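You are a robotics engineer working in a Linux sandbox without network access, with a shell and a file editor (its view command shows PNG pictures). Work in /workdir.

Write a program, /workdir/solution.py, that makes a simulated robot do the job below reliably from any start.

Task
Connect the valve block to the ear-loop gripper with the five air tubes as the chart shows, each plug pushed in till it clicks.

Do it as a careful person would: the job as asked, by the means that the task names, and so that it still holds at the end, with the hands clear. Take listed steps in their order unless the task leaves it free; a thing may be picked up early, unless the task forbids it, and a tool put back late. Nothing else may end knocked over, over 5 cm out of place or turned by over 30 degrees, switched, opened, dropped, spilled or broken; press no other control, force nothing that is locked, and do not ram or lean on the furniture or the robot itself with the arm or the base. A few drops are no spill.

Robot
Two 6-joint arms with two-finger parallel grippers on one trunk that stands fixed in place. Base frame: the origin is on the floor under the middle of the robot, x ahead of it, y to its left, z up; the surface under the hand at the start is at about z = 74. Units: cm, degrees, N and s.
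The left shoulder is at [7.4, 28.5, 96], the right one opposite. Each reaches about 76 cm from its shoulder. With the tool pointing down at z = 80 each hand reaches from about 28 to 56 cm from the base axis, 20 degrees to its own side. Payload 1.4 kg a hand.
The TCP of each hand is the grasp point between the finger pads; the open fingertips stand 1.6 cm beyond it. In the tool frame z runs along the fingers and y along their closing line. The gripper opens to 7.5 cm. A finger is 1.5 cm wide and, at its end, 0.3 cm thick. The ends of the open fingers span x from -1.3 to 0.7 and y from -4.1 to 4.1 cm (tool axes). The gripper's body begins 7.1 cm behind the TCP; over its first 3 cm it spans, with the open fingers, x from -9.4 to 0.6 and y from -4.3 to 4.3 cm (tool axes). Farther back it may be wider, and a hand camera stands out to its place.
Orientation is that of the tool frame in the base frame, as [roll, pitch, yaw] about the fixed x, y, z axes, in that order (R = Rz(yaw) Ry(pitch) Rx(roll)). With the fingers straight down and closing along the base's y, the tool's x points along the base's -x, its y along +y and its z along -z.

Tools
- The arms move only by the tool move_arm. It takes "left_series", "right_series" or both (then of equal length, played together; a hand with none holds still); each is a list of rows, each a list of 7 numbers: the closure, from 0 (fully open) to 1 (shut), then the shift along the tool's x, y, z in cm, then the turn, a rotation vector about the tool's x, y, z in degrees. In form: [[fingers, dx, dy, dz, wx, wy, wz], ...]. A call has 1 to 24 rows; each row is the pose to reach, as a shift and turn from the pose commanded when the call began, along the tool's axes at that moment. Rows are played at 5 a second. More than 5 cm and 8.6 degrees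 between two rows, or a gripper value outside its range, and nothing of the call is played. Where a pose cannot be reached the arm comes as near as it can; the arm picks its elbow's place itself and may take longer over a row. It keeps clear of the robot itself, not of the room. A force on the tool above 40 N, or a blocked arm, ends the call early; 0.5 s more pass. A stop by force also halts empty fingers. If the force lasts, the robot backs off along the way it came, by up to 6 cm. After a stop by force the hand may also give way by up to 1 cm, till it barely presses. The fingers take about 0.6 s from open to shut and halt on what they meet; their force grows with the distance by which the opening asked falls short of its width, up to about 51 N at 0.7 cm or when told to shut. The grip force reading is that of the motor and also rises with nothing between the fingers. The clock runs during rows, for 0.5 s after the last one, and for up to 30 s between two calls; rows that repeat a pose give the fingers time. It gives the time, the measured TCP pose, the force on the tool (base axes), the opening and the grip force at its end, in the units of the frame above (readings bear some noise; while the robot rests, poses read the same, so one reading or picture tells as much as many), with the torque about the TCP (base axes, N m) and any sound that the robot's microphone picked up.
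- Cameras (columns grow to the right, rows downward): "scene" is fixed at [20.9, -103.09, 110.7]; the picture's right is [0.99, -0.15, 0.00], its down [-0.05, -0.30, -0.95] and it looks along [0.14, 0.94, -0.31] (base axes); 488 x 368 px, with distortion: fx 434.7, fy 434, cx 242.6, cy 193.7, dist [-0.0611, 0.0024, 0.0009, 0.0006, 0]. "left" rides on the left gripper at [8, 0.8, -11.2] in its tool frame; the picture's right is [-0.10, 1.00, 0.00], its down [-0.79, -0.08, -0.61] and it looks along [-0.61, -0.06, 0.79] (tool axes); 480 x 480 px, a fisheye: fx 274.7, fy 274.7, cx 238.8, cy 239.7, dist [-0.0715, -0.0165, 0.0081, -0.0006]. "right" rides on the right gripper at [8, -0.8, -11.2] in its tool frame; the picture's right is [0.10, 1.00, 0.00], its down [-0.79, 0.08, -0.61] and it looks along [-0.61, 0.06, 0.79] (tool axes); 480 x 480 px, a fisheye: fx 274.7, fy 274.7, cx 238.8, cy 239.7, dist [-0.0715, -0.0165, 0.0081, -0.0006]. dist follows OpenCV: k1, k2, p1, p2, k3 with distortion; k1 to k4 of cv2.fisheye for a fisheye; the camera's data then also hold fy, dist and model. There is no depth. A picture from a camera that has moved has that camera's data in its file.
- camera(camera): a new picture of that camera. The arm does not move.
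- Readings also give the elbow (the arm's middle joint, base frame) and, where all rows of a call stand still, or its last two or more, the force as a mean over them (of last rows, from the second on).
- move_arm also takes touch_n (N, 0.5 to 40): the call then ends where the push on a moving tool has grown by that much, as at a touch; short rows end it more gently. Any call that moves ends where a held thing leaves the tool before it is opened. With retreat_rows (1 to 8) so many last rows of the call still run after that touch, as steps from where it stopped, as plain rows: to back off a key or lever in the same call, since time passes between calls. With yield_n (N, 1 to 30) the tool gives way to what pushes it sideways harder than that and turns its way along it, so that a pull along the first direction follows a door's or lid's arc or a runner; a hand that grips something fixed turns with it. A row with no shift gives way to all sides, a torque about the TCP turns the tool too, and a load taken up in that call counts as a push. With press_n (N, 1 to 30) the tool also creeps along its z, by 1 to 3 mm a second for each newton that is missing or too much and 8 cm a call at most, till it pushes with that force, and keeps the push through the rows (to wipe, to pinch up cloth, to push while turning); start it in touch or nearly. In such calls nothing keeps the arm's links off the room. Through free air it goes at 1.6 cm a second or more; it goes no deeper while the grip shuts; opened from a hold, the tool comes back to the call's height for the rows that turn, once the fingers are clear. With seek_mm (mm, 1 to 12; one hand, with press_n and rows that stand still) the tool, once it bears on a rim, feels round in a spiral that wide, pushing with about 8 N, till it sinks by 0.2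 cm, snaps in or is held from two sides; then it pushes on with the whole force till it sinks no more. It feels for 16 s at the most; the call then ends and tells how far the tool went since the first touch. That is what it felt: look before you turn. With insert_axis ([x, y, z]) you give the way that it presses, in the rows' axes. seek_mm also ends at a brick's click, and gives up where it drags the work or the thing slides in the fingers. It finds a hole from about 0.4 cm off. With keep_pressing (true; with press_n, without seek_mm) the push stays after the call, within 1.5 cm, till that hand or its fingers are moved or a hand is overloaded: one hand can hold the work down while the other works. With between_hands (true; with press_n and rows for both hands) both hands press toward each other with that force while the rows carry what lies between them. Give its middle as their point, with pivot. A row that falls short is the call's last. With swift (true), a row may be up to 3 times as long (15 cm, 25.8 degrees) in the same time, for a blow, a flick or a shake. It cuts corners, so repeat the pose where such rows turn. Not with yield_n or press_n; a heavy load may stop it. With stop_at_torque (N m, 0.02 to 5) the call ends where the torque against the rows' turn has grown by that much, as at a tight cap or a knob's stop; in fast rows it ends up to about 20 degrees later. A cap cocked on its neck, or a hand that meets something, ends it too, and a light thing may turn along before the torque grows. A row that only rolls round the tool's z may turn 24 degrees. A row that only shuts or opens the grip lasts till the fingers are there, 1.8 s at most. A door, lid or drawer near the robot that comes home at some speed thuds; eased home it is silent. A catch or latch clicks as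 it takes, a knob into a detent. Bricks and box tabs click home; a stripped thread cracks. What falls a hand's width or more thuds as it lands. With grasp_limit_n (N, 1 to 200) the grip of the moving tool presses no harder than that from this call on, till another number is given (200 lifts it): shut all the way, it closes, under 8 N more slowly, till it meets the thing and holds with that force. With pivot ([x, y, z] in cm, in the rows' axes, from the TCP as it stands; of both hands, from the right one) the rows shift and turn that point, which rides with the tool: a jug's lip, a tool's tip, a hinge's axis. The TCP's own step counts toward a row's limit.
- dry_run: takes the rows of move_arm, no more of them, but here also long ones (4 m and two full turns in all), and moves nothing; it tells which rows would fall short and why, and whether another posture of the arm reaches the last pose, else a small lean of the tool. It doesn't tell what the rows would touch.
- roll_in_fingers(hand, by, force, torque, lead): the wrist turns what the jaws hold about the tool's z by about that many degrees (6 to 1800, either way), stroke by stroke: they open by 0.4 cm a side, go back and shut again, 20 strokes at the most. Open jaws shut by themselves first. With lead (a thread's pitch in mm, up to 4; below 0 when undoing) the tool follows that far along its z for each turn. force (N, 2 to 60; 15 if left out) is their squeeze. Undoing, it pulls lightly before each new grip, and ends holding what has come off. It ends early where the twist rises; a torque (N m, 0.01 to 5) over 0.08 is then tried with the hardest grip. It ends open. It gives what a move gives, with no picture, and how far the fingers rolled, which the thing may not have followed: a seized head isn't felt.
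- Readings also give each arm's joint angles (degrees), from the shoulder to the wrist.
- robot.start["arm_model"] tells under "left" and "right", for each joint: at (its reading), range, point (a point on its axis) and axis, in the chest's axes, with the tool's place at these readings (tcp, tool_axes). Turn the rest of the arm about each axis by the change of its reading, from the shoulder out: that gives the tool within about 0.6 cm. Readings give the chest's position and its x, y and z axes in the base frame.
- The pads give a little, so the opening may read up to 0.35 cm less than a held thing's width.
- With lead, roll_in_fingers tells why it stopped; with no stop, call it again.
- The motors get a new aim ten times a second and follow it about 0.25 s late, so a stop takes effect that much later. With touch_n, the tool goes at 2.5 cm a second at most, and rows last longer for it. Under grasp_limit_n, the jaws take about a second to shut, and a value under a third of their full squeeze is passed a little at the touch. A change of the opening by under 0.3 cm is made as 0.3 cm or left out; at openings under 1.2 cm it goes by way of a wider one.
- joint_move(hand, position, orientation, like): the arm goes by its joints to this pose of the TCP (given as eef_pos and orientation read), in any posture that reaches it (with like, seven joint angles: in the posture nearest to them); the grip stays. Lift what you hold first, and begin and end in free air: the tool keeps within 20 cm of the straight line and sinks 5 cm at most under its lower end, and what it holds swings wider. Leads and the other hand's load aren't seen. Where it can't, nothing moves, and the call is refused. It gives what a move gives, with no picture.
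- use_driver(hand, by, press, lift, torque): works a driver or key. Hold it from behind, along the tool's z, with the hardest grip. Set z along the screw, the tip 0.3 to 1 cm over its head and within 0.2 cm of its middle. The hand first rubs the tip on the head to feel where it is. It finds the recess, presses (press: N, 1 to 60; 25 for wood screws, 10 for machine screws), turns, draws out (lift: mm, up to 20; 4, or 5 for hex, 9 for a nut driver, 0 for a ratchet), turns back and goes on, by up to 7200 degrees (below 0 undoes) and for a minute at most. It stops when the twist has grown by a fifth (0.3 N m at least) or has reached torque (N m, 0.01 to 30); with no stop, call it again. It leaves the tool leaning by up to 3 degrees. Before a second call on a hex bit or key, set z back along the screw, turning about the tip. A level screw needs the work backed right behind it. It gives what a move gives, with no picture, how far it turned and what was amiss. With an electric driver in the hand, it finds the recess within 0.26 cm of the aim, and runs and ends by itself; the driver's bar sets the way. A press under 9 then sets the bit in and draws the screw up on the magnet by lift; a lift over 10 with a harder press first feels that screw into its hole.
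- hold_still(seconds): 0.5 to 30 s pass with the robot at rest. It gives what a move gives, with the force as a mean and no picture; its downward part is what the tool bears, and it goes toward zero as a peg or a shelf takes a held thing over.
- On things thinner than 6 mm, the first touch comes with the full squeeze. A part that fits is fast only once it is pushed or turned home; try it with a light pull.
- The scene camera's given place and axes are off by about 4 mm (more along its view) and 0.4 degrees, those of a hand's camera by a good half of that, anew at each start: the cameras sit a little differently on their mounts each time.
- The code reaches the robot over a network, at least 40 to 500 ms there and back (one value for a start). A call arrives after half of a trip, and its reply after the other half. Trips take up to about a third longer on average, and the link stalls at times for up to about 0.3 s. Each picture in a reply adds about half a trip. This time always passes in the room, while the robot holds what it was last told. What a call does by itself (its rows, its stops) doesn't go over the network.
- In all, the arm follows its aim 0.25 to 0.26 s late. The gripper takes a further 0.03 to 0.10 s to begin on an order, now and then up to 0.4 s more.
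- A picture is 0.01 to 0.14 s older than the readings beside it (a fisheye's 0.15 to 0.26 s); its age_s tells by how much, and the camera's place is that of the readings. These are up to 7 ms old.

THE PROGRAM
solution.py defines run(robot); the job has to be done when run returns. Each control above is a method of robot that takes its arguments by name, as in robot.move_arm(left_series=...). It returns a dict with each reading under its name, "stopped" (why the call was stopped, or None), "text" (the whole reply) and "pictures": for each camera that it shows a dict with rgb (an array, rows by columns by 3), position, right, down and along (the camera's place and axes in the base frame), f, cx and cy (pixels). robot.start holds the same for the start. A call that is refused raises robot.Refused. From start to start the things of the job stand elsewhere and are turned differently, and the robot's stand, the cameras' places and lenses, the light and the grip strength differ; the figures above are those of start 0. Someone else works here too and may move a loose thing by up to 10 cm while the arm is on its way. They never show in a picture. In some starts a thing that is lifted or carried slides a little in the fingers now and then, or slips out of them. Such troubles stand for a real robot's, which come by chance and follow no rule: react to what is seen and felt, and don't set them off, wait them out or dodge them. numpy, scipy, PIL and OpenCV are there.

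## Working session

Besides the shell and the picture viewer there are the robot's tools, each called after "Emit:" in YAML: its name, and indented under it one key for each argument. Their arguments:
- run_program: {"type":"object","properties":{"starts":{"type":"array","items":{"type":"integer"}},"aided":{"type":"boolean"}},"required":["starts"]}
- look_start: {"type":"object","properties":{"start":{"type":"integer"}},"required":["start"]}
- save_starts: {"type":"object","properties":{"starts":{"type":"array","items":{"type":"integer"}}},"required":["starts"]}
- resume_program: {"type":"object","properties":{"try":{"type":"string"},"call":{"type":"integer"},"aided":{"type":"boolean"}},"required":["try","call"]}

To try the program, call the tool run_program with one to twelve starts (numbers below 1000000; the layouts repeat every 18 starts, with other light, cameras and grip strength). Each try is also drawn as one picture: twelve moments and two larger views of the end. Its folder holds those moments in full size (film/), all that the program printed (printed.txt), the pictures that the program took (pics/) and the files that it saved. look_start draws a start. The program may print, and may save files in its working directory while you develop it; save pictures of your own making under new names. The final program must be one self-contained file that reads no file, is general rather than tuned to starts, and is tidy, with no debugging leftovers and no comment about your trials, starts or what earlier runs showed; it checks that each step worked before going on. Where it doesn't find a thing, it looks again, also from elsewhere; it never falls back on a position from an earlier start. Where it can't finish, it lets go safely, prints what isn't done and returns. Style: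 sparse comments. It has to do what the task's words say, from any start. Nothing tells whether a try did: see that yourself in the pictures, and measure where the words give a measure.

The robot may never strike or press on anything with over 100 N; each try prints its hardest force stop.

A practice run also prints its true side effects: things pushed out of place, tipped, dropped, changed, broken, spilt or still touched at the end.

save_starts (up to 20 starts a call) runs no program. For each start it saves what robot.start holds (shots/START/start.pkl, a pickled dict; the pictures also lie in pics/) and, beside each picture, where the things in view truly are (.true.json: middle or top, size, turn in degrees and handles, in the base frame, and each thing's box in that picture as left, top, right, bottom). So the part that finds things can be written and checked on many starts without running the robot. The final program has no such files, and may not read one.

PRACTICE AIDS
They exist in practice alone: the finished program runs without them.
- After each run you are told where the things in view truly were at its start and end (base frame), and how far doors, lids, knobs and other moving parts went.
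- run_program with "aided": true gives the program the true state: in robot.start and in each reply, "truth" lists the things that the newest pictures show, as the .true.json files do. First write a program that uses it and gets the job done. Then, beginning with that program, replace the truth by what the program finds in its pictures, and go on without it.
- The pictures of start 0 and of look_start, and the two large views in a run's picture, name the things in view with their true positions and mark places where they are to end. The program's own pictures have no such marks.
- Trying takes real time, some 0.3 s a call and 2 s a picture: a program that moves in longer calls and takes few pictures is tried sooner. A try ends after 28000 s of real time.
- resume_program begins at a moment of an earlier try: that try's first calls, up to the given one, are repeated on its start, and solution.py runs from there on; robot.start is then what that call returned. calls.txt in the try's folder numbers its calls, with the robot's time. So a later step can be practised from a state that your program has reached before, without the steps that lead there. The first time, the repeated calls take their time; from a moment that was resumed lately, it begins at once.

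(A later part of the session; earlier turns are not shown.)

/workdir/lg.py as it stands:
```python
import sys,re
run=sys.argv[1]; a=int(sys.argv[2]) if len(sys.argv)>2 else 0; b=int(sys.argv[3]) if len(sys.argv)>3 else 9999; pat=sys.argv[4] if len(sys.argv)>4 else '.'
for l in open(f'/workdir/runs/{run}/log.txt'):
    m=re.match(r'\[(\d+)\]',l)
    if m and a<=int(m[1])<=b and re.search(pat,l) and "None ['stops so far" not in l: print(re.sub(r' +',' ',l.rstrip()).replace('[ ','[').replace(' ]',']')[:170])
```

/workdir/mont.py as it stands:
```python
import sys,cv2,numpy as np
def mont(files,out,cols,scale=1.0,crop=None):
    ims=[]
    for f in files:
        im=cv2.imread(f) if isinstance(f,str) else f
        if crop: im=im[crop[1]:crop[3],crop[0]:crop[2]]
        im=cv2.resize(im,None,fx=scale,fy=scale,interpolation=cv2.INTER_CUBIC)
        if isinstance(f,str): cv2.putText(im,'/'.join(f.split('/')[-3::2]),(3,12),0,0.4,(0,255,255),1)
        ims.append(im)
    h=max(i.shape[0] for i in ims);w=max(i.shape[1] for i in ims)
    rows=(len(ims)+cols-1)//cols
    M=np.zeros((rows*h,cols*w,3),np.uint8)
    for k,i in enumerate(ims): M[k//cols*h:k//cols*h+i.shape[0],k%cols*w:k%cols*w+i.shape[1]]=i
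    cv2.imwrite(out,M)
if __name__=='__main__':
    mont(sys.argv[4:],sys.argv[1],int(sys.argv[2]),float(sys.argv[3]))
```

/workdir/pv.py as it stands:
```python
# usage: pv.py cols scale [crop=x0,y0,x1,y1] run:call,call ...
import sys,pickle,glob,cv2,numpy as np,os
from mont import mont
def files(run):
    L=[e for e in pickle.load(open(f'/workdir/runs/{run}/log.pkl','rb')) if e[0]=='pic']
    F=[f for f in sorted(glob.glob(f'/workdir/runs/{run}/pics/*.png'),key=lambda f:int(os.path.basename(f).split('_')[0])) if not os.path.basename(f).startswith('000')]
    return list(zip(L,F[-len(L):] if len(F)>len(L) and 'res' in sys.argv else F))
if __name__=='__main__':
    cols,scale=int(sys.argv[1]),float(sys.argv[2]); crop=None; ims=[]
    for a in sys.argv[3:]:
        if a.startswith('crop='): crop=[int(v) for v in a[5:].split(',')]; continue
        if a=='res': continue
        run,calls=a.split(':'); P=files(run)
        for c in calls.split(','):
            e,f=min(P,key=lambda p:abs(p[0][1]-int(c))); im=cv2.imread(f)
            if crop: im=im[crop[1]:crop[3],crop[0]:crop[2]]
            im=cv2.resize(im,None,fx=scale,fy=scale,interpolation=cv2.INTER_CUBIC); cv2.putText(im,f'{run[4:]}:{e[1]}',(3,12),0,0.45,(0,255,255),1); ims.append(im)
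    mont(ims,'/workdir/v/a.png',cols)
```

```bash
cd /workdir; ls runs | tail -8; python3 lg.py 014_start16 0 400
```

```text
012_start0
013_start2
014_start0
014_start12
014_start15
014_start16
014_start2
014_start9
[2] left offsets [0. 0.02 0.01 -0.85 1.6 -0.24] block [45.55 -4.38 -0.85] res [0. 0. 0.05 0.04 0.09 0.]
[3] right offsets [0. -0.02 -0.01 0.73 0.14 -0.13] block [44.99 -31.41 1.33] res [0. 0. 0.05 0.02 0.03 0.]
[5] left offsets [-0. 0.15 0.19 -0.65 2.02 0.61] block [45.59 -4.31 0.26] res [0.45 0.82 1.48 0.38 0.51 0.45]
[6] right offsets [-0. -0.01 0.21 0.58 0.4 1.01] block [44.81 -31.58 0.12] res [0.07 0.22 1.89 0.39 0.47 0.16]
[8] left offsets [-0. 0.2 0.21 -0.88 1.97 0.38] block [45.59 -4.45 0.07] res [0.47 1.29 1.34 0.32 0.43 0.5]
[9] right offsets [-0. 0.06 0.22 0.49 0.27 1.05] block [44.81 -31.53 0.1] res [0.16 0.4 1.79 0.61 0.45 0.16]
[9] left mount [0.36 0.18 -0.32]
[9] left offsets [-0. 0.21 0.27 -0.97 1.99 0.39] block [45.17 -4.18 0.07] res [0.61 0.82 0.61 0.33 0.4 0.53]
[9] right mount [0.46 0.03 -0.31]
[9] right offsets [-0. 0. 0.3 0.49 0.19 0.93] block [44.25 -31.55 0.24] res [0.15 0.45 0.74 0.63 0.48 0.16]
[12] survey bla(27 8 88) bla(25 -50 276) blu(25 18 92) blu(20 -38 278) gre(38 17 88) gre(38 -41 270) red(32 9 88) red(31 -49 270) yel(19 0 92) yel(29 -56 272)
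[12] == black left at [26.83 7.75] 88.0 t=8.9 real=14
[14] see [([27.04, 7.14], 86, 1.0, [2.76, 0.24])] true [26.9, 7.3, 74.7] -1.0 90
[14] foreign 93 [array([2.23, -4.39])]
[16] see [([27.03, 7.19], 88, 1.0, [2.95, 0.3])] true [26.9, 7.3, 74.7] -1.0 90
[18] glide 1.5 [-0.05 0.09] 0.83 err [-0.03 -0.2] -1.34 true [26.9, 7.3, 74.7] -1.0 90
[20] glide -0.5 [0.03 -0.02] 0.79 err [0.11 0.07] 0.12 true [26.9, 7.3, 74.7] -1.0 90
[21] width 1.46 [0.08 -0.03 -0.14] (0, 18, 0)
[22] lay [30. 17.06 75.83] True
[29] survey bla(30 18 86) bla(25 -40 262) blu(28 28 94) blu(21 -29 258) gre(38 17 88) gre(38 -41 270) red(32 9 86) red(31 -49 270) yel(19 0 94) yel(29 -56 272)
[29] == black left at [29.91 17.8] 86.0 t=31.0 real=57
[31] see [([29.86, 17.5], 88, 1.0, [2.15, 0.28])] true [29.7, 17.5, 74.7] -1.0 90
[31] foreign 99 []
[33] see [([29.87, 17.58], 88, 1.0, [3.01, 0.18])] true [29.7, 17.5, 74.7] -1.0 90
[35] glide 1.5 [-0.08 0.] 0.77 err [0.04 -0.12] -1.38 true [29.7, 17.5, 74.7] -1.0 90
[37] glide -0.5 [-0. 0.02] 0.68 err [0.04 0.01] 0.26 true [29.7, 17.5, 74.7] -1.0 90
[38] width 1.46 [-0.07 0.03 -0.28] (0, 18, 0)
[39] lay [24. 17.06 75.83] True
[46] survey bla(25 -40 264) blu(27 28 66) blu(21 -29 258) gre(38 17 88) gre(37 -41 270) red(32 9 86) red(31 -49 270) yel(19 1 94) yel(29 -56 272)
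[46] Trying again: the left arm does not reach [43. 13. 97.]
[48] survey bla(25 18 86) bla(25 -40 262) blu(27 28 66) blu(21 -29 258) gre(38 17 86) gre(37 -41 270) red(32 9 88) red(31 -49 270) yel(19 1 94) yel(29 -56 272)
[48] == red right at [30.9 -48.62] 270.0 t=52.5 real=101
[50] see [([31.2, -48.67], 270, 0.99, [2.86, -0.75])] true [31.5, -48.7, 74.7] 0.0 90
[50] foreign 0 [array([7.47, -2.55])]
[52] glide 1.5 [0.03 -0.1] 0.83 err [0.03 -0.23] -1.46 true [31.5, -48.7, 74.7] 0.0 90
[54] glide -0.5 [0.09 -0.07] 0.88 err [0.01 -0.18] 0.26 true [31.5, -48.7, 74.7] 0.0 90
[55] width 1.46 [0.42 -0.02 -0.25] (0, 35.0, 0)
[57] held [-0.02 0.04]
[59] tip [-1.19 -0.16 4.97] held [-0.02 0.04] 0.81 w 1.46 m 17 true [43.2, -23.2, 85.1] -150.0 1
[61] tip [0.35 -0.12 0.77] held [-0.03 0.04] 0.8 w 1.46 m 16 true [44.7, -23.2, 80.9] -150.0 0
[63] tip [0.19 -0.02 -0.47] held [0.02 0.05] 0.83 w 1.46 m 16 true [44.5, -23.1, 79.7] -150.0 1
[64] !! None ['heard: snap']
[64] push 15 of 16 [-0.74 -0.15 -0.51]
[66] tip [0.22 -0.02 -1.32] held [0.03 0.05] 0.84 w 1.46 m 14 true [44.5, -23.1, 78.8] -150.0 0
[71] survey bla(24 18 86) bla(25 -40 264) blu(27 28 66) blu(21 -29 258) gre(38 17 86) gre(38 -41 270) red(31 12 76) yel(19 1 94) yel(29 -56 272)
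[71] == blue right at [21.31 -28.86] 258.0 t=84.9 real=149
[73] see [([20.93, -28.94], 260, 1.0, [2.75, 0.08])] true [21.7, -29.2, 74.8] -10.0 90
[73] foreign 20 []
[75] glide 1.5 [0.08 0.] 0.91 err [0.3 -0.12] -1.42 true [21.7, -29.2, 74.8] -10.0 90
[77] glide -0.5 [-0.01 0.] 0.92 err [-0.08 0.12] -0.0 true [21.7, -29.2, 74.8] -10.0 90
[78] width 1.46 [0.01 -0.19 0.02] (-10, 35.0, 0)
[80] held [-0.25 0.08]
[82] tip [-1.5 -0. 4.63] held [-0.27 0.04] 0.82 w 1.46 m 17 true [43.3, -27.2, 84.8] -148.0 0
[84] tip [0.29 -0.36 0.8] held [-0.33 0.] 0.85 w 1.46 m 17 true [44.9, -27.6, 81.0] -149.0 1
[86] tip [0.81 0.1 -0.04] held [-0.28 0.03] 0.8 w 1.46 m 17 true [45.4, -27.2, 80.1] -149.0 1
[89] tip [0.07 0.05 0.48] held [-0.28 0.] 0.81 w 1.46 m 17 true [44.7, -27.2, 80.6] -148.0 0
[91] tip [0.58 0.03 -0.04] held [-0.28 0.] 0.82 w 1.46 m 17 true [45.2, -27.2, 80.1] -148.0 1
[94] tip [-0.06 0.04 0.54] held [-0.28 0.] 0.81 w 1.46 m 17 true [44.6, -27.2, 80.7] -148.0 0
[96] tip [0.48 -0.05 -0.05] held [-0.28 0.] 0.82 w 1.46 m 17 true [45.1, -27.3, 80.1] -149.0 0
[99] tip [0.12 0.04 1.02] held [-0.32 -0.03] 0.87 w 1.46 m 17 true [44.8, -27.2, 81.2] -148.0 0
[101] tip [0.58 -0.04 -0.05] held [-0.27 0.01] 0.82 w 1.46 m 17 true [45.2, -27.3, 80.1] -149.0 1
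[104] tip [-0.07 -0.03 0.43] held [-0.28 0.] 0.81 w 1.46 m 17 true [44.6, -27.3, 80.6] -148.0 1
[106] tip [0.42 0.1 -0.05] held [-0.28 -0.01] 0.83 w 1.46 m 17 true [45.0, -27.2, 80.1] -149.0 0
[109] tip [0.02 -0.09 0.66] held [-0.32 0.] 0.86 w 1.46 m 17 true [44.6, -27.4, 80.8] -148.0 0
[111] tip [0.17 -0.08 -0.09] held [-0.28 0.] 0.83 w 1.46 m 17 true [44.8, -27.3, 80.1] -148.0 0
[114] tip [-0.03 0.03 0.87] held [-0.32 -0.01] 0.87 w 1.46 m 17 true [44.6, -27.3, 80.9] -148.0 1
[116] tip [-0.08 -0.01 -0.46] held [-0.32 0.] 0.82 w 1.46 m 17 true [44.5, -27.3, 79.7] -148.0 0
[117] !! None ['heard: snap']
[117] push 15 of 15 [-0.74 -0.16 -0.75]
[119] tip [-0.07 -0.01 -1.44] held [-0.29 0.] 0.88 w 1.46 m 13 true [44.5, -27.3, 78.7] -148.0 0
[124] survey bla(26 18 90) bla(25 -40 262) blu(25 15 118) gre(38 17 86) gre(38 -41 270) red(31 12 80) yel(19 1 92) yel(29 -56 274)
[124] == black right at [25.21 -39.56] 262.0 t=159.4 real=315
[126] see [([24.97, -39.62], 264, 1.0, [2.95, -0.0])] true [25.6, -39.7, 74.8] -6.0 90
[126] foreign 71 []
[128] see [([25.16, -39.48], 262, 1.0, [3.16, 0.13])] true [25.6, -39.7, 74.8] -6.0 90
[130] glide 1.5 [0.18 0.] 0.87 err [0.59 -0.27] -1.42 true [25.6, -39.7, 74.8] -6.0 90
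[132] glide -0.5 [0.12 0.04] 0.81 err [0.04 -0.07] -0.01 true [25.6, -39.7, 74.8] -6.0 90
[133] width 1.46 [0.62 -0.09 0.03] (0, 18, 0)
[134] lay [31.5 -40.56 75.83] True
[141] survey bla(26 17 94) bla(31 -41 270) blu(25 15 116) gre(38 17 86) gre(38 -41 270) red(31 12 80) yel(19 1 94) yel(29 -56 274)
[141] == black right at [31.14 -40.74] 270.0 t=180.8 real=347
[143] see [([30.89, -40.79], 270, 1.0, [2.8, -0.28])] true [31.7, -40.9, 74.7] 1.0 90
[143] foreign 0 [array([0.05, 6.82])]
[145] glide 1.5 [0.07 0.13] 0.87 err [-0.17 0.42] -1.4 true [31.7, -40.9, 74.7] 1.0 90
[147] glide -0.5 [0.03 0.09] 0.9 err [0.21 -0.04] 0.37 true [31.7, -40.9, 74.7] 1.0 90
[148] width 1.46 [-0.04 0.19 -0.34] (0, 35.0, 0)
[150] held [0.23 0.03]
[152] tip [-1.2 0. 4.5] held [0.18 0.08] 0.75 w 1.46 m 16 true [43.3, -31.5, 84.7] -150.0 1
[154] tip [-0.2 -0.02 0.59] held [0.22 0.04] 0.81 w 1.46 m 16 true [44.2, -31.5, 80.8] -150.0 1
[156] tip [0.36 0.04 -0.2] held [0.16 0.12] 0.65 w 1.46 m 16 true [44.5, -31.5, 79.7] -150.0 0
[159] tip [0.18 0.13 0.57] held [0.24 -0.01] 0.79 w 1.46 m 16 true [44.4, -31.4, 80.7] -150.0 0
[161] tip [0.2 -0.02 -0.42] held [0.28 0.16] 0.5 w 1.46 m 16 true [44.5, -31.5, 79.8] -150.0 0
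[162] !! None ['heard: snap']
[162] push 15 of 15 [-0.76 -0.04 -0.67]
[164] tip [0.21 -0.02 -1.33] held [0.32 0.09] 0.7 w 1.46 m 16 true [44.5, -31.5, 78.8] -150.0 1
[169] survey bla(27 13 112) blu(25 16 120) gre(38 17 86) gre(38 -41 270) red(31 12 78) yel(19 1 94) yel(29 -57 274)
[169] == yellow right at [28.93 -56.59] 274.0 t=219.2 real=432
[171] see [([28.81, -56.85], 274, 1.0, [3.35, -0.14])] true [29.4, -56.5, 74.7] 4.0 90
[171] foreign 0 []
[173] glide 1.5 [-0.17 -0.08] 0.87 err [-0.13 0.05] -1.42 true [29.4, -56.5, 74.7] 4.0 90
[175] glide -0.5 [-0.03 0.15] 0.89 err [-0.09 0.18] 0.04 true [29.5, -56.4, 75.0] 19.0 100
[176] width 1.46 [-0.29 -0.15 -0.04] (-18, 35.0, 0)
[178] held [0.12 0.05]
[180] tip [-1.5 0.08 4.8] held [0.12 0.06] 0.89 w 1.44 m 16 true [42.9, -35.6, 85.0] -155.0 9
[182] tip [0.51 0.23 0.9] held [0.17 0.11] 0.89 w 1.44 m 16 true [44.8, -35.5, 81.0] -155.0 9
[184] tip [0.63 -0.02 -0.34] held [0.1 0.15] 0.95 w 1.44 m 16 true [44.8, -35.7, 79.8] -155.0 9
[185] push 15 of 16 [-0.98 0.16 -0.34]
[186] push 16 of 16 [-0.9 0.12 -0.31]
[188] tip [0.58 -0.02 -0.67] held [0.08 0.12] 0.92 w 1.44 m 15 true [44.8, -35.7, 79.5] -155.0 9
[191] tip [0.27 0.03 0.67] held [0.15 0.14] 0.92 w 1.44 m 16 true [44.5, -35.6, 80.8] -155.0 9
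[193] tip [0.48 0.02 -0.23] held [0.1 0.15] 0.95 w 1.44 m 16 true [44.7, -35.7, 79.9] -155.0 9
[196] tip [-0.17 -0.04 0.42] held [0.12 0.15] 0.9 w 1.44 m 16 true [44.1, -35.7, 80.5] -155.0 10
[198] tip [0.24 0.08 -0.07] held [0.12 0.14] 0.92 w 1.44 m 16 true [44.5, -35.6, 80.1] -155.0 9
[201] tip [-0.22 0.01 0.9] held [0.15 0.11] 0.91 w 1.44 m 16 true [44.0, -35.7, 81.0] -156.0 9
[203] tip [0.44 -0.08 -0.19] held [0.1 0.15] 0.94 w 1.44 m 16 true [44.7, -35.7, 79.9] -156.0 9
[206] tip [0.05 0.04 0.77] held [0.12 0.12] 0.92 w 1.44 m 16 true [44.3, -35.6, 80.9] -156.0 9
[208] tip [0.34 -0.04 -0.1] held [0.11 0.15] 0.93 w 1.44 m 16 true [44.5, -35.7, 80.0] -155.0 8
[211] tip [-0.34 0.05 0.35] held [0.12 0.15] 0.91 w 1.44 m 16 true [43.9, -35.6, 80.5] -155.0 10
[213] tip [0.09 -0.06 -0.06] held [0.11 0.15] 0.93 w 1.44 m 16 true [44.3, -35.7, 80.1] -156.0 9
[216] tip [-0.37 -0.05 0.76] held [0.13 0.16] 0.92 w 1.44 m 16 true [43.9, -35.7, 80.9] -156.0 10
[218] tip [0.04 -0.05 -0.06] held [0.11 0.15] 0.93 w 1.44 m 16 true [44.2, -35.7, 80.1] -156.0 9
[221] tip [-0.35 -0.11 0.7] held [0.12 0.15] 0.91 w 1.44 m 16 true [43.9, -35.8, 80.8] -156.0 10
[223] tip [0.09 -0.14 -0.07] held [0.11 0.15] 0.93 w 1.44 m 16 true [44.3, -35.8, 80.1] -156.0 9
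[226] tip [-0.44 -0.13 0.59] held [0.12 0.15] 0.92 w 1.44 m 16 true [43.9, -35.8, 80.8] -156.0 10
[228] tip [0.07 -0. -0.06] held [0.12 0.15] 0.92 w 1.44 m 16 true [44.3, -35.7, 80.1] -156.0 9
[229] Trying again: the yellow plug does not find its port
[231] lay [33. -49.11 75.86] True
[238] survey bla(27 13 112) blu(24 16 120) gre(38 17 86) gre(38 -41 270) red(31 12 78) yel(18 -1 152) yel(33 -50 248)
[238] == yellow right at [33.03 -50.12] 248.0 t=318.7 real=648
[240] see [([33.07, -50.29], 248, 0.96, [3.04, -0.09])] true [33.4, -50.2, 74.8] -22.0 90
[240] foreign 0 []
[242] glide 1.5 [-0.03 -0.05] 0.88 err [0.1 -0.36] -1.47 true [33.4, -50.2, 74.8] -22.0 90
[244] glide -0.5 [0.03 -0.06] 0.9 err [-0.02 -0.21] -0.1 true [33.3, -50.2, 74.8] -23.0 90
[245] width 1.5 [0.26 -0.2 0.09] (18, 35.0, 0)
[247] held [0.08 -0.03]
[249] tip [-1.14 0.16 4.77] held [0.11 0.] 0.88 w 1.48 m 16 true [43.6, -35.5, 84.9] -153.0 3
[251] tip [0.47 0.27 0.82] held [0.12 0.06] 0.89 w 1.48 m 16 true [45.1, -35.4, 80.9] -153.0 2
[253] tip [-0.03 0.03 -0.53] held [0.07 0.06] 0.91 w 1.46 m 16 true [44.6, -35.7, 79.6] -153.0 2
[254] push 15 of 15 [-0.88 0.13 -0.54]
[256] tip [-0.03 -0.01 -1.24] held [0.11 0.04] 0.85 w 1.46 m 15 true [44.6, -35.7, 78.9] -153.0 2
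[256] regrip 60 0.2
[259] tip [-0.29 -0.03 2.24] held [1.18 0.] 0.88 w 2.66 m 16 true [44.6, -35.7, 78.9] -153.0 2
[261] tip [0.2 0.14 1.49] held [0.86 -0.16] 0.89 w 2.66 m 15 true [44.6, -35.7, 78.9] -153.0 2
[263] !! None ['heard: snap']
[263] push 15 of 30 [-0.6 -0.03 -0.34]
[269] survey bla(27 13 112) blu(24 16 120) gre(38 17 86) gre(38 -41 270) red(31 12 78) yel(18 1 146)
[269] == green right at [37.8 -40.82] 270.0 t=360.8 real=748
[271] see [([37.95, -40.87], 270, 1.0, [3.05, -0.25])] true [38.2, -41.0, 74.8] 0.0 90
[273] see [([38.02, -40.79], 268, 1.0, [3.59, 0.68])] true [38.2, -41.0, 74.8] 0.0 90
[275] glide 1.5 [0.27 -0.03] 0.67 err [0.18 -0.] -1.48 true [38.2, -41.0, 74.8] 0.0 90
[277] glide -0.5 [0.08 -0.08] 0.65 err [0.23 -0.08] 0.14 true [38.2, -41.0, 74.8] 0.0 90
[278] width 1.44 [-0.16 0.24 -0.27] (0, 0, 12)
[279] lay [32.75 -40.93 75.89] True
[286] survey bla(27 13 112) blu(24 16 120) gre(38 16 88) gre(33 -41 272) red(31 12 78) yel(18 1 146)
[286] == green right at [32.59 -40.93] 272.0 t=383.4 real=771
[288] see [([32.53, -40.98], 270, 1.0, [3.04, -0.07])] true [33.0, -41.2, 74.7] 0.0 90
[288] foreign 0 []
[290] glide 1.5 [0.15 -0.08] 0.84 err [0.16 0.34] -1.4 true [33.0, -41.2, 74.7] 0.0 90
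[292] glide -0.5 [0.03 -0.03] 0.87 err [0.07 -0.25] 0.34 true [33.0, -41.2, 74.7] 0.0 90
[293] width 1.46 [-0.01 0.02 -0.37] (0, 35.0, 0)
[295] held [0.07 0.03]
[297] tip [-1.33 0.09 4.61] held [0.03 0.01] 0.87 w 1.46 m 15 true [43.2, -39.8, 84.9] -149.0 1
[299] tip [0.33 -0.21 0.83] held [0.04 0.] 0.91 w 1.46 m 13 true [44.6, -40.1, 80.9] -150.0 0
[301] tip [0.19 -0.02 -0.43] held [0.03 0.] 0.89 w 1.46 m 13 true [44.5, -39.9, 79.7] -149.0 1
[302] !! None ['heard: snap']
[302] push 15 of 16 [-0.78 0.23 -0.9]
[304] tip [0.23 -0. -1.48] held [0.03 0.05] 0.87 w 1.46 m 10 true [44.5, -39.9, 78.7] -149.0 0
[309] survey bla(27 13 112) blu(24 16 120) gre(38 8 92) red(31 12 80) yel(18 1 146)
[309] == black left at [26.94 13.43] 112.0 t=415.8 real=839
[311] see [([27.26, 12.51], 112, 1.0, [1.86, -0.06])] true [27.2, 12.5, 74.7] 19.0 90
[311] foreign 92 [array([4.03, 1.37]), array([-1.85, -2.79])]
[313] see [([27.47, 12.47], 112, 1.0, [2.92, 0.32])] true [27.2, 12.5, 74.7] 19.0 90
[315] glide 1.5 [0.33 0.39] 0.57 err [0.34 0.32] -1.29 true [27.2, 12.5, 74.7] 19.0 90
[317] glide -0.5 [-0.3 -0.9] 0.69 err [-0.34 -0.85] 0.23 true [27.2, 12.5, 74.7] 19.0 90
[319] glide -0.5 [0.07 0.56] 0.58 err [0.17 0.45] -0.03 true [27.2, 12.6, 74.7] 19.0 92
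[320] width 1.46 [0.28 0.14 0.11] (0, 18, 0)
[321] lay [34.5 15.56 75.83] True
[328] survey bla(34 16 92) blu(24 17 110) gre(39 7 92) red(31 12 84) yel(17 -1 144)
[328] == black left at [33.93 16.39] 92.0 t=439.2 real=885
[330] see [([34.12, 16.21], 92, 1.0, [2.57, 0.24])] true [33.8, 16.2, 74.7] 2.0 90
[330] foreign 0 [array([-4.59, 3.31])]
[332] glide 1.5 [-0.14 0.15] 0.91 err [-0.46 -0.29] -1.4 true [33.8, 16.2, 74.7] 2.0 90
[334] glide -0.5 [0.05 -0.05] 0.91 err [0.16 0.11] 0.25 true [33.8, 16.2, 74.7] 2.0 90
[335] width 1.46 [-0.16 0.03 -0.27] (0, 35.0, 0)
[337] held [0.13 -0.04]
[339] tip [-1.1 0.44 4.51] held [0.17 -0.26] 0.77 w 1.46 m 16 true [43.2, -12.3, 84.3] 89.0 2
[341] tip [0.15 -0.28 0.78] held [-0.06 0.14] 0.64 w 1.46 m 14 true [44.4, -13.2, 81.0] 90.0 1
[343] tip [0.26 0.01 -0.53] held [-0.46 0.32] 0.87 w 1.46 m 14 true [44.6, -12.8, 79.7] 90.0 2
[344] push 15 of 24 [-0.33 0.09 -0.34]
[345] push 20 of 24 [-0.44 0.26 -0.71]
[346] push 24 of 24 [-0.63 0.38 -1.46]
[348] tip [0.26 0.01 -1.3] held [-0.75 0.38] 0.86 w 1.46 m 13 true [44.6, -12.9, 78.9] 90.0 2
[348] regrip 52 0.2
[351] tip [-0.28 -0.44 2.78] held [0.59 0.43] 0.61 w 2.66 m 16 true [44.5, -12.9, 78.9] 90.0 2
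[353] tip [0.13 0.17 1.55] held [-0.12 -0.17] 0.59 w 2.66 m 15 true [44.5, -12.9, 78.9] 91.0 1
[355] push 15 of 29 [-0.15 0.11 -0.2]
[356] push 20 of 29 [-0.37 0.25 -0.57]
[357] push 25 of 29 [-0.54 0.39 -1.23]
[358] push 29 of 29 [-0.57 0.45 -1.34]
[359] Trying again: the black plug does not click
[361] lay [28.5 16.61 75.86] True
[368] survey bla(29 15 146) blu(23 19 110) gre(39 8 92) red(31 12 66) yel(17 1 158)
[368] == black left at [29.12 15.41] 146.0 t=498.8 real=1104
[370] see [([29.02, 15.19], 146, 1.0, [2.98, -0.01])] true [28.6, 15.0, 74.9] 56.0 82
[372] glide 1.5 [0.05 0.1] 0.96 err [0.41 0.03] -1.48 true [28.6, 15.0, 74.9] 56.0 82
[374] glide -0.5 [-0.01 0.39] 0.74 err [-0.17 0.45] 0.34 true [28.6, 15.0, 74.9] 56.0 82
[375] width 1.27 [0.06 0.43 -0.34] (0, 18, 0)
[376] lay [34.5 17.06 75.83] True
[383] survey bla(34 16 128) blu(23 19 110) gre(39 8 92) red(31 12 68) yel(17 1 156)
[383] == black left at [34.11 16.3] 128.0 t=519.0 real=1142
[385] see [([34.1, 16.3], 126, 1.0, [3.05, -0.13])] true [33.8, 16.1, 74.8] 39.0 90
[387] glide 1.5 [0.03 0.1] 0.92 err [0.1 -0.11] -1.35 true [33.8, 16.1, 74.8] 39.0 90
[389] glide -0.5 [0.08 -0.03] 0.85 err [0.14 -0.1] 0.33 true [33.8, 16.1, 74.8] 39.0 90
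[390] width 1.27 [0.01 -0.13 -0.32] (0, 18, 0)
[391] lay [28.5 17.06 75.83] True
[398] survey bla(28 16 132) blu(23 19 110) gre(38 8 92) red(31 12 68) yel(17 1 156)
[398] == black left at [28.3 16.13] 132.0 t=539.5 real=1180
[400] see [([28.1, 16.04], 132, 1.0, [3.01, -0.31])] true [27.8, 15.8, 74.9] 41.0 80
[400] foreign 0 [array([5.39, 1.8]), array([-4.89, 0.5])]
```

```bash
cd /workdir; python3 pv.py 3 0.9 014_start16:12,29,46,337,343,353; ls runs/014_start16 runs/014_start16/film
```

```text
runs/014_start16:
calls.txt
film
film.png
log.pkl
log.txt
pics
printed.txt
solution.py

runs/014_start16/film:
00_0s.png
01_36s.png
02_59s.png
03_93s.png
04_136s.png
05_197s.png
06_250s.png
07_349s.png
08_480s.png
09_626s.png
10_694s.png
11_778s.png
```

View /workdir/v/a.png

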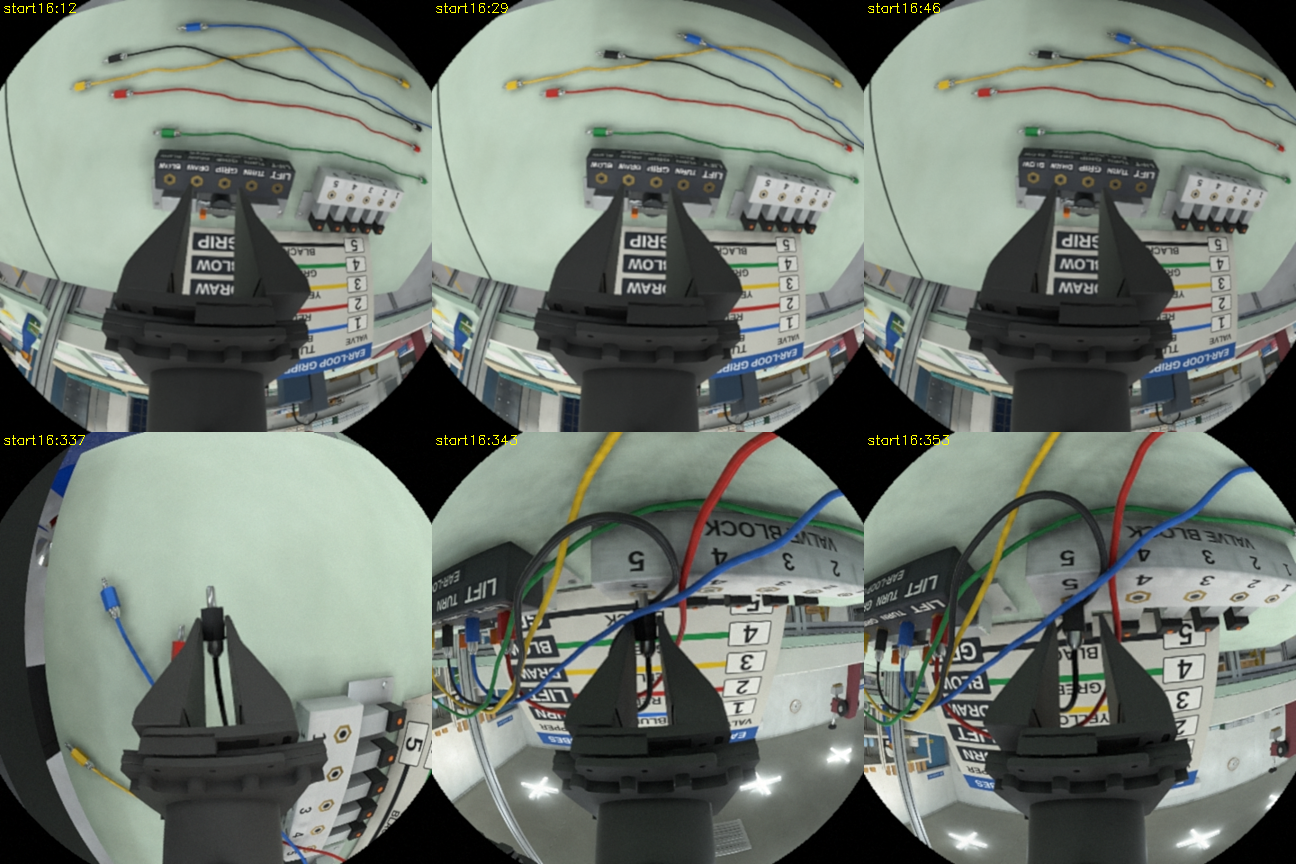

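```bash
cd /workdir; for s in 0 2 9 12 15; do echo "--- $s"; python3 lg.py 014_start$s 0 9999 '==|Trying|lay |regrip|SUM' | sed -e 's/ t=.*//' -e 's/ at \[/ [/' | cut -c1-60 | tr '\n' ';' | sed -e 's/Trying again: the//g' ; echo; done
```

```text
--- 0
[12] == black left [39.55 3.66] 82.0;[20] lay [36. 15.56 75.83] True;[27] == black left [35.84 15.96] 88.0;[51] == green left [41.79 9.86] 76.0;[79] == yellow left [24.54 4.53] 94.0;[87] lay [24. 12.56 75.83] True;[94] == yellow left [23.89 13.44] 90.0;[117] == red left [40.61 21.99] 86.0;[140] == blue left [31.04 18.48] 86.0;[168] == red right [33.59 -38.95] 264.0;[203] regrip 60 0.5038499945912218;[216] == blue right [31.12 -40.31] 258.0;[239]  left arm does not reach [43. 13. 97.;[241]  left arm does not reach [43. 13. 97.;[243]  left arm does not reach [43. 13. 97.;[245]  left arm does not reach [43. 13. 97.;[247]  left arm does not reach [43. 13. 97.;[249]  left arm does not reach [43. 13. 97.;[251]  left arm does not reach [43. 13. 97.;[253] == black right [39.45 -49.94] 298.0;[262] lay [33. -49.56 75.83] True;[269] == black right [32.95 -49.87] 274.0;[292] == yellow right [26.52 -46.17] 250.0;[315] == green right [41.3 -52.13] 262.0;[371]  green plug does not find its port;[373] lay [36. -47.61 75.86] True;[380] == green right [35.67 -49.04] 246.0;[400] regrip 60 0.4105391694058911;[413] SUM seated 10;
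--- 2
[12] == black left [40.11 17.23] 88.0;[36] == green left [46.06 20.9] 88.0;[59] == yellow left [32.4 23.62] 86.0;[93] == red left [43.73 30.22] 86.0;[117] == blue left [33.53 13.47] 90.0;[141] == red right [41.05 -30.13] 268.0;[169] == blue right [37.65 -29.8] 246.0;[192] == black right [40.46 -44.83] 256.0;[216] == yellow right [30.53 -36.07] 238.0;[239] == green right [45.04 -38.93] 280.0;[262] SUM seated 10;
--- 9
[12] == black left [32.15 6.52] 88.0;[22] lay [31.5 26.06 75.83] True;[29] == black left [32.07 26.77] 86.0;[39] lay [37.5 27.56 75.83] True;[46] == black left [37.82 28.25] 90.0;[56] lay [43.5 29.06 75.83] True;[63] == red right [33.34 -13.64] 256.0;[86] == blue right [22.96 -32.35] 264.0;[109] == black right [34.48 -25.97] 264.0;[132] == yellow right [20.76 -41.02] 272.0;[140] lay [25.75 -42.43 75.89] True;[147] == yellow right [25.49 -42.17] 270.0;[171] == green right [36.35 -37.34] 268.0;[194] == black left [39.44 18.87] 80.0;[204] lay [27. 11.76 75.74] True;[211] == black left [25.98 15.31] 136.0;[233] regrip 60 0.2;[249] == green left [34.28 11.02] 88.0;[274] == yellow left [17.12 10.87] 146.0;[284] lay [30. 10.61 75.86] True;[291] == yellow left [29.83 13.88] 114.0;[362]  yellow plug does not find its port;[364] lay [25.5 9.11 75.86] True;[371] == yellow left [24.32 11.55] 122.0;[403] == red left [34.75 1.39] 96.0;[411]  grip on the red plug reads 0.0 cm;[417] == red left [33.29 1.41] 108.0;[427] lay [27. 9.93 75.6] True;[434]  left arm does not reach [43. 13. 97.;[436]  left arm does not reach [43. 13. 97.;[438]  left arm does not reach [43. 13. 97.;[440]  left arm does not reach [43. 13. 97.;[442]  left arm does not reach [43. 13. 97.;[445] SUM seated 8;
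--- 12
[12] == black left [23.23 14.5] 118.0;[22] lay [24. 36.56 75.83] True;[29] == black left [23.36 37.18] 90.0;[39] lay [30. 41.06 75.83] True;[46] == black left [29.52 41.18] 92.0;[56] lay [34.5 41.06 75.83] True;[63] == red right [29.43 -23.2] 274.0;[73] lay [24. -22.56 75.83] True;[80] == red right [24.15 -23.04] 264.0;[104] == blue right [26.72 -6.51] 258.0;[123] regrip 60 0.6198734559596664;[136] == black right [31.47 -16.09] 280.0;[159] == yellow right [15.99 -26.88] 268.0;[159] Trying again: no hand reaches the yellow plug;[161] == yellow right [16. -26.87] 266.0;[161] Trying again: no hand reaches the yellow plug;[163] == yellow right [15.99 -26.87] 266.0;[163] Trying again: no hand reaches the yellow plug;[165] == black left [38.05 29.31] 98.0;[177] lay [25.5 23.43 75.6] True;[184] == black left [24.19 25.53] 132.0;[208] == green left [32.54 29.52] 92.0;[228] regrip 60 0.2;[239]  green plug does not click;[241] lay [33. 37.61 75.86] True;[248] == green left [32.15 35.05] 178.0;[258] lay [31.5 41.06 75.83] True;[265] == green left [31.53 40.04] 138.0;[326]  green plug does not find its port;[328] lay [25.5 39.11 75.86] True;[335] == green left [25.71 39.75] 112.0;[396]  green plug does not find its port;[398] lay [31.5 39.11 75.86] True;[405] == green left [31.45 39.] 116.0;[471]  green plug does not find its port;[473] lay [25.5 40.61 75.86] True;[480] == green left [25.11 40.84] 122.0;[500] regrip 60 0.5652898663208189;[513] == yellow left [20.4 30.43] 86.0;[521] lay [28.8 31.96 76.11] True;[528] == yellow left [28.3 32.7] 88.0;[551] == red left [22.73 33.33] 114.0;[574] == blue left [38.56 35.84] 92.0;[597] SUM seated 8;
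--- 15
[12] == black left [38.7 8.64] 98.0;[20] lay [36. 15.56 75.83] True;[27] == black left [35.74 15.77] 92.0;[37] lay [40.5 20.06 75.83] True;[44] == black left [40.16 20.34] 90.0;[67] == green left [44.8 14.62] 116.0;[75] lay [40.5 20.43 75.6] True;[82] == green left [40.16 20.71] 88.0;[106] == yellow left [30.56 15.46] 88.0;[129] == red left [49.37 21.77] 88.0;[152] == blue left [32.81 8.39] 90.0;[175] == red right [39.85 -35.54] 258.0;[199]  left arm does not reach [43. 13. 97.;[201]  left arm does not reach [43. 13. 97.;[203]  left arm does not reach [43. 13. 97.;[205]  left arm does not reach [43. 13. 97.;[207]  left arm does not reach [43. 13. 97.;[209]  left arm does not reach [43. 13. 97.;[211]  left arm does not reach [43. 13. 97.;[213]  left arm does not reach [43. 13. 97.;[215]  left arm does not reach [43. 13. 97.;[217] == black right [44.04 -39.23] 260.0;[241] == yellow right [30.43 -39.88] 256.0;[269]  left arm does not reach [43. 13. 97.;[271]  left arm does not reach [43. 13. 97.;[274] SUM seated 8;
```

```bash
cd /workdir; python3 lg.py 014_start0 310 372 'tip|push|held|width' | cut -c1-110; echo;  python3 lg.py 014_start9 305 362 'tip|push|held|width' | cut -c1-110 | head -12
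```

```text
[310] tip [0.26 -0. -1.49] held [-0.06 0.05] 0.94 w 1.46 m 12 true [49.5, -35.7, 78.7] 154.0 1
[322] width 1.47 [0.2 -0.18 -0.25] (10, 35.0, 0)
[324] held [-0.1 0.05]
[326] tip [-0.85 0.08 4.9] held [-0.12 0.04] 0.92 w 1.46 m 15 true [48.4, -39.8, 85.1] 91.0 8
[328] tip [0.54 0.1 0.95] held [-0.12 0.01] 0.93 w 1.46 m 12 true [49.7, -39.8, 81.1] 92.0 8
[330] tip [0.43 -0.05 -0.14] held [-0.12 0.] 0.91 w 1.46 m 12 true [49.6, -39.9, 80.0] 91.0 7
[333] tip [-0.27 -0.04 0.69] held [-0.12 0.04] 0.92 w 1.46 m 13 true [48.9, -39.9, 80.8] 91.0 8
[335] tip [0.64 0. -0.24] held [-0.12 0.03] 0.92 w 1.46 m 11 true [49.8, -39.9, 79.9] 92.0 7
[338] tip [-0.03 0.01 0.56] held [-0.12 0.05] 0.92 w 1.46 m 12 true [49.1, -39.8, 80.7] 91.0 9
[340] tip [0.3 -0.03 -0.06] held [-0.12 0.01] 0.92 w 1.46 m 11 true [49.4, -39.9, 80.1] 92.0 8
[343] tip [-0.13 0.12 0.82] held [-0.12 0.01] 0.92 w 1.46 m 12 true [49.0, -39.8, 80.9] 92.0 8
[345] tip [0.17 0.01 -0.07] held [-0.12 0.] 0.91 w 1.46 m 11 true [49.3, -39.9, 80.1] 91.0 8
[348] tip [-0.11 0.03 0.58] held [-0.12 0.05] 0.92 w 1.46 m 12 true [49.1, -39.8, 80.7] 92.0 9
[350] tip [0.22 -0.02 -0.06] held [-0.13 0.01] 0.92 w 1.46 m 11 true [49.3, -39.9, 80.1] 92.0 8
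[353] tip [-0.27 -0.06 0.67] held [-0.12 0.04] 0.93 w 1.46 m 12 true [48.9, -39.9, 80.8] 92.0 9
[355] tip [0.23 0. -0.06] held [-0.12 0.] 0.92 w 1.46 m 11 true [49.4, -39.9, 80.1] 91.0 8
[358] tip [-0.4 0.05 0.63] held [-0.12 0.05] 0.92 w 1.46 m 13 true [48.8, -39.8, 80.8] 91.0 9
[360] tip [0.11 0.04 -0.07] held [-0.13 0.01] 0.92 w 1.46 m 11 true [49.2, -39.8, 80.1] 92.0 8
[363] tip [-0.19 -0.04 0.42] held [-0.12 0.05] 0.92 w 1.46 m 12 true [49.0, -39.9, 80.6] 92.0 9
[365] tip [0.11 0.08 -0.07] held [-0.12 0.03] 0.93 w 1.46 m 11 true [49.2, -39.8, 80.1] 92.0 8
[368] tip [-0.38 0.02 0.83] held [-0.12 0.01] 0.93 w 1.46 m 13 true [48.7, -39.9, 81.0] 92.0 8
[370] tip [0.19 -0.14 -0.07] held [-0.12 0.] 0.92 w 1.46 m 11 true [49.3, -40.0, 80.1] 92.0 8

[306] tip [0.25 0.01 -0.06] held [0.08 -0.05] 0.91 w 1.26 m 14 true [44.5, 0.5, 80.0] 119.0 14
[309] tip [-0.35 -0.04 0.51] held [0.07 -0.04] 0.92 w 1.26 m 14 true [43.9, 0.5, 80.6] 119.0 14
[311] tip [0.16 -0.1 -0.06] held [0.07 -0.04] 0.88 w 1.26 m 13 true [44.4, 0.4, 80.0] 119.0 14
[314] tip [0.47 -0.13 0.65] held [0.08 -0.04] 0.89 w 1.24 m 13 true [44.7, 0.4, 80.8] 119.0 14
[316] tip [0.7 0.01 -0.29] held [0.07 -0.01] 0.89 w 1.24 m 13 true [45.0, 0.5, 79.8] 120.0 13
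[317] push 15 of 24 [-0.58 -0.35 0.43]
[318] push 20 of 24 [-0.89 -0.32 -0.05]
[319] push 24 of 24 [-1.06 -0.34 -0.44]
[321] tip [0.63 0.01 -0.57] held [0.07 -0.01] 0.88 w 1.24 m 13 true [44.9, 0.5, 79.5] 119.0 12
[324] tip [-0.29 -0.16 0.82] held [0.08 -0.03] 0.93 w 1.24 m 13 true [44.0, 0.3, 80.9] 120.0 11
[326] tip [0.03 -0.17 -0.04] held [0.08 -0.01] 0.91 w 1.24 m 14 true [44.3, 0.3, 80.1] 120.0 11
[329] tip [-0.37 -0.04 0.33] held [0.08 -0.03] 0.92 w 1.24 m 14 true [44.0, 0.5, 80.4] 119.0 12
```

```bash
cd /workdir; python3 pv.py 5 1.0 crop=110,40,370,300 014_start16:14,20,31,37,126 014_start9:14,20,31,48,196 014_start12:14,20,31,48,167; python3 lg.py 014_start0 315 323 'see|glide|foreign'; python3 lg.py 014_start9 291 304 'see|glide|foreign|width'
```

```text
[317] see [([41.36, -52.46], 262, 1.0, [3.38, -0.11])] true [41.3, -52.3, 74.7] 171.0 90
[317] foreign 0 []
[319] glide 1.5 [-0.07 -0.08] 0.83 err [0.14 -0.41] -1.5 true [41.3, -52.3, 74.7] 171.0 90
[321] glide -0.5 [0.05 0.] 0.91 err [-0.17 -0.1] 0.2 true [41.3, -52.3, 74.8] 171.0 97
[293] see [([29.57, 13.4], 114, 1.0, [2.48, -0.12])] true [31.1, 14.3, 74.8] 26.0 90
[293] foreign 15 []
[295] glide 1.5 [-0.05 0.12] 0.91 err [-0.49 -0.01] -1.62 true [31.1, 14.3, 74.8] 26.0 90
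[297] glide -0.5 [0.14 0.] 0.91 err [0.14 0.07] 0.04 true [31.0, 14.5, 75.1] 15.0 103
[298] width 1.27 [0.12 -0.05 -0.03] (-10, 35.0, 0)
```

View /workdir/v/a.png

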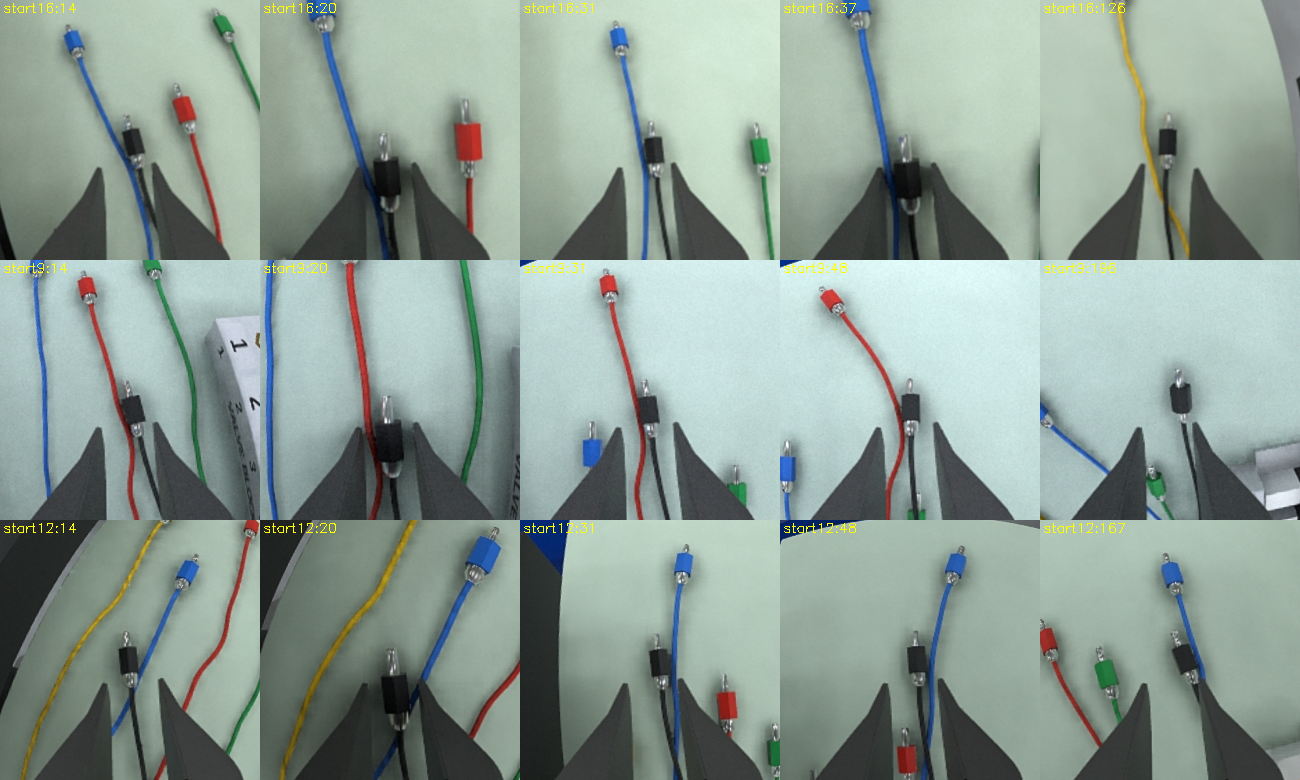

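```bash
cd /workdir; python3 pv.py 4 0.85 crop=50,0,430,330 014_start0:168,202,253,315 014_start2:141,192,239,262 014_start15:175,199,241,274
```

```text
(no output)
```

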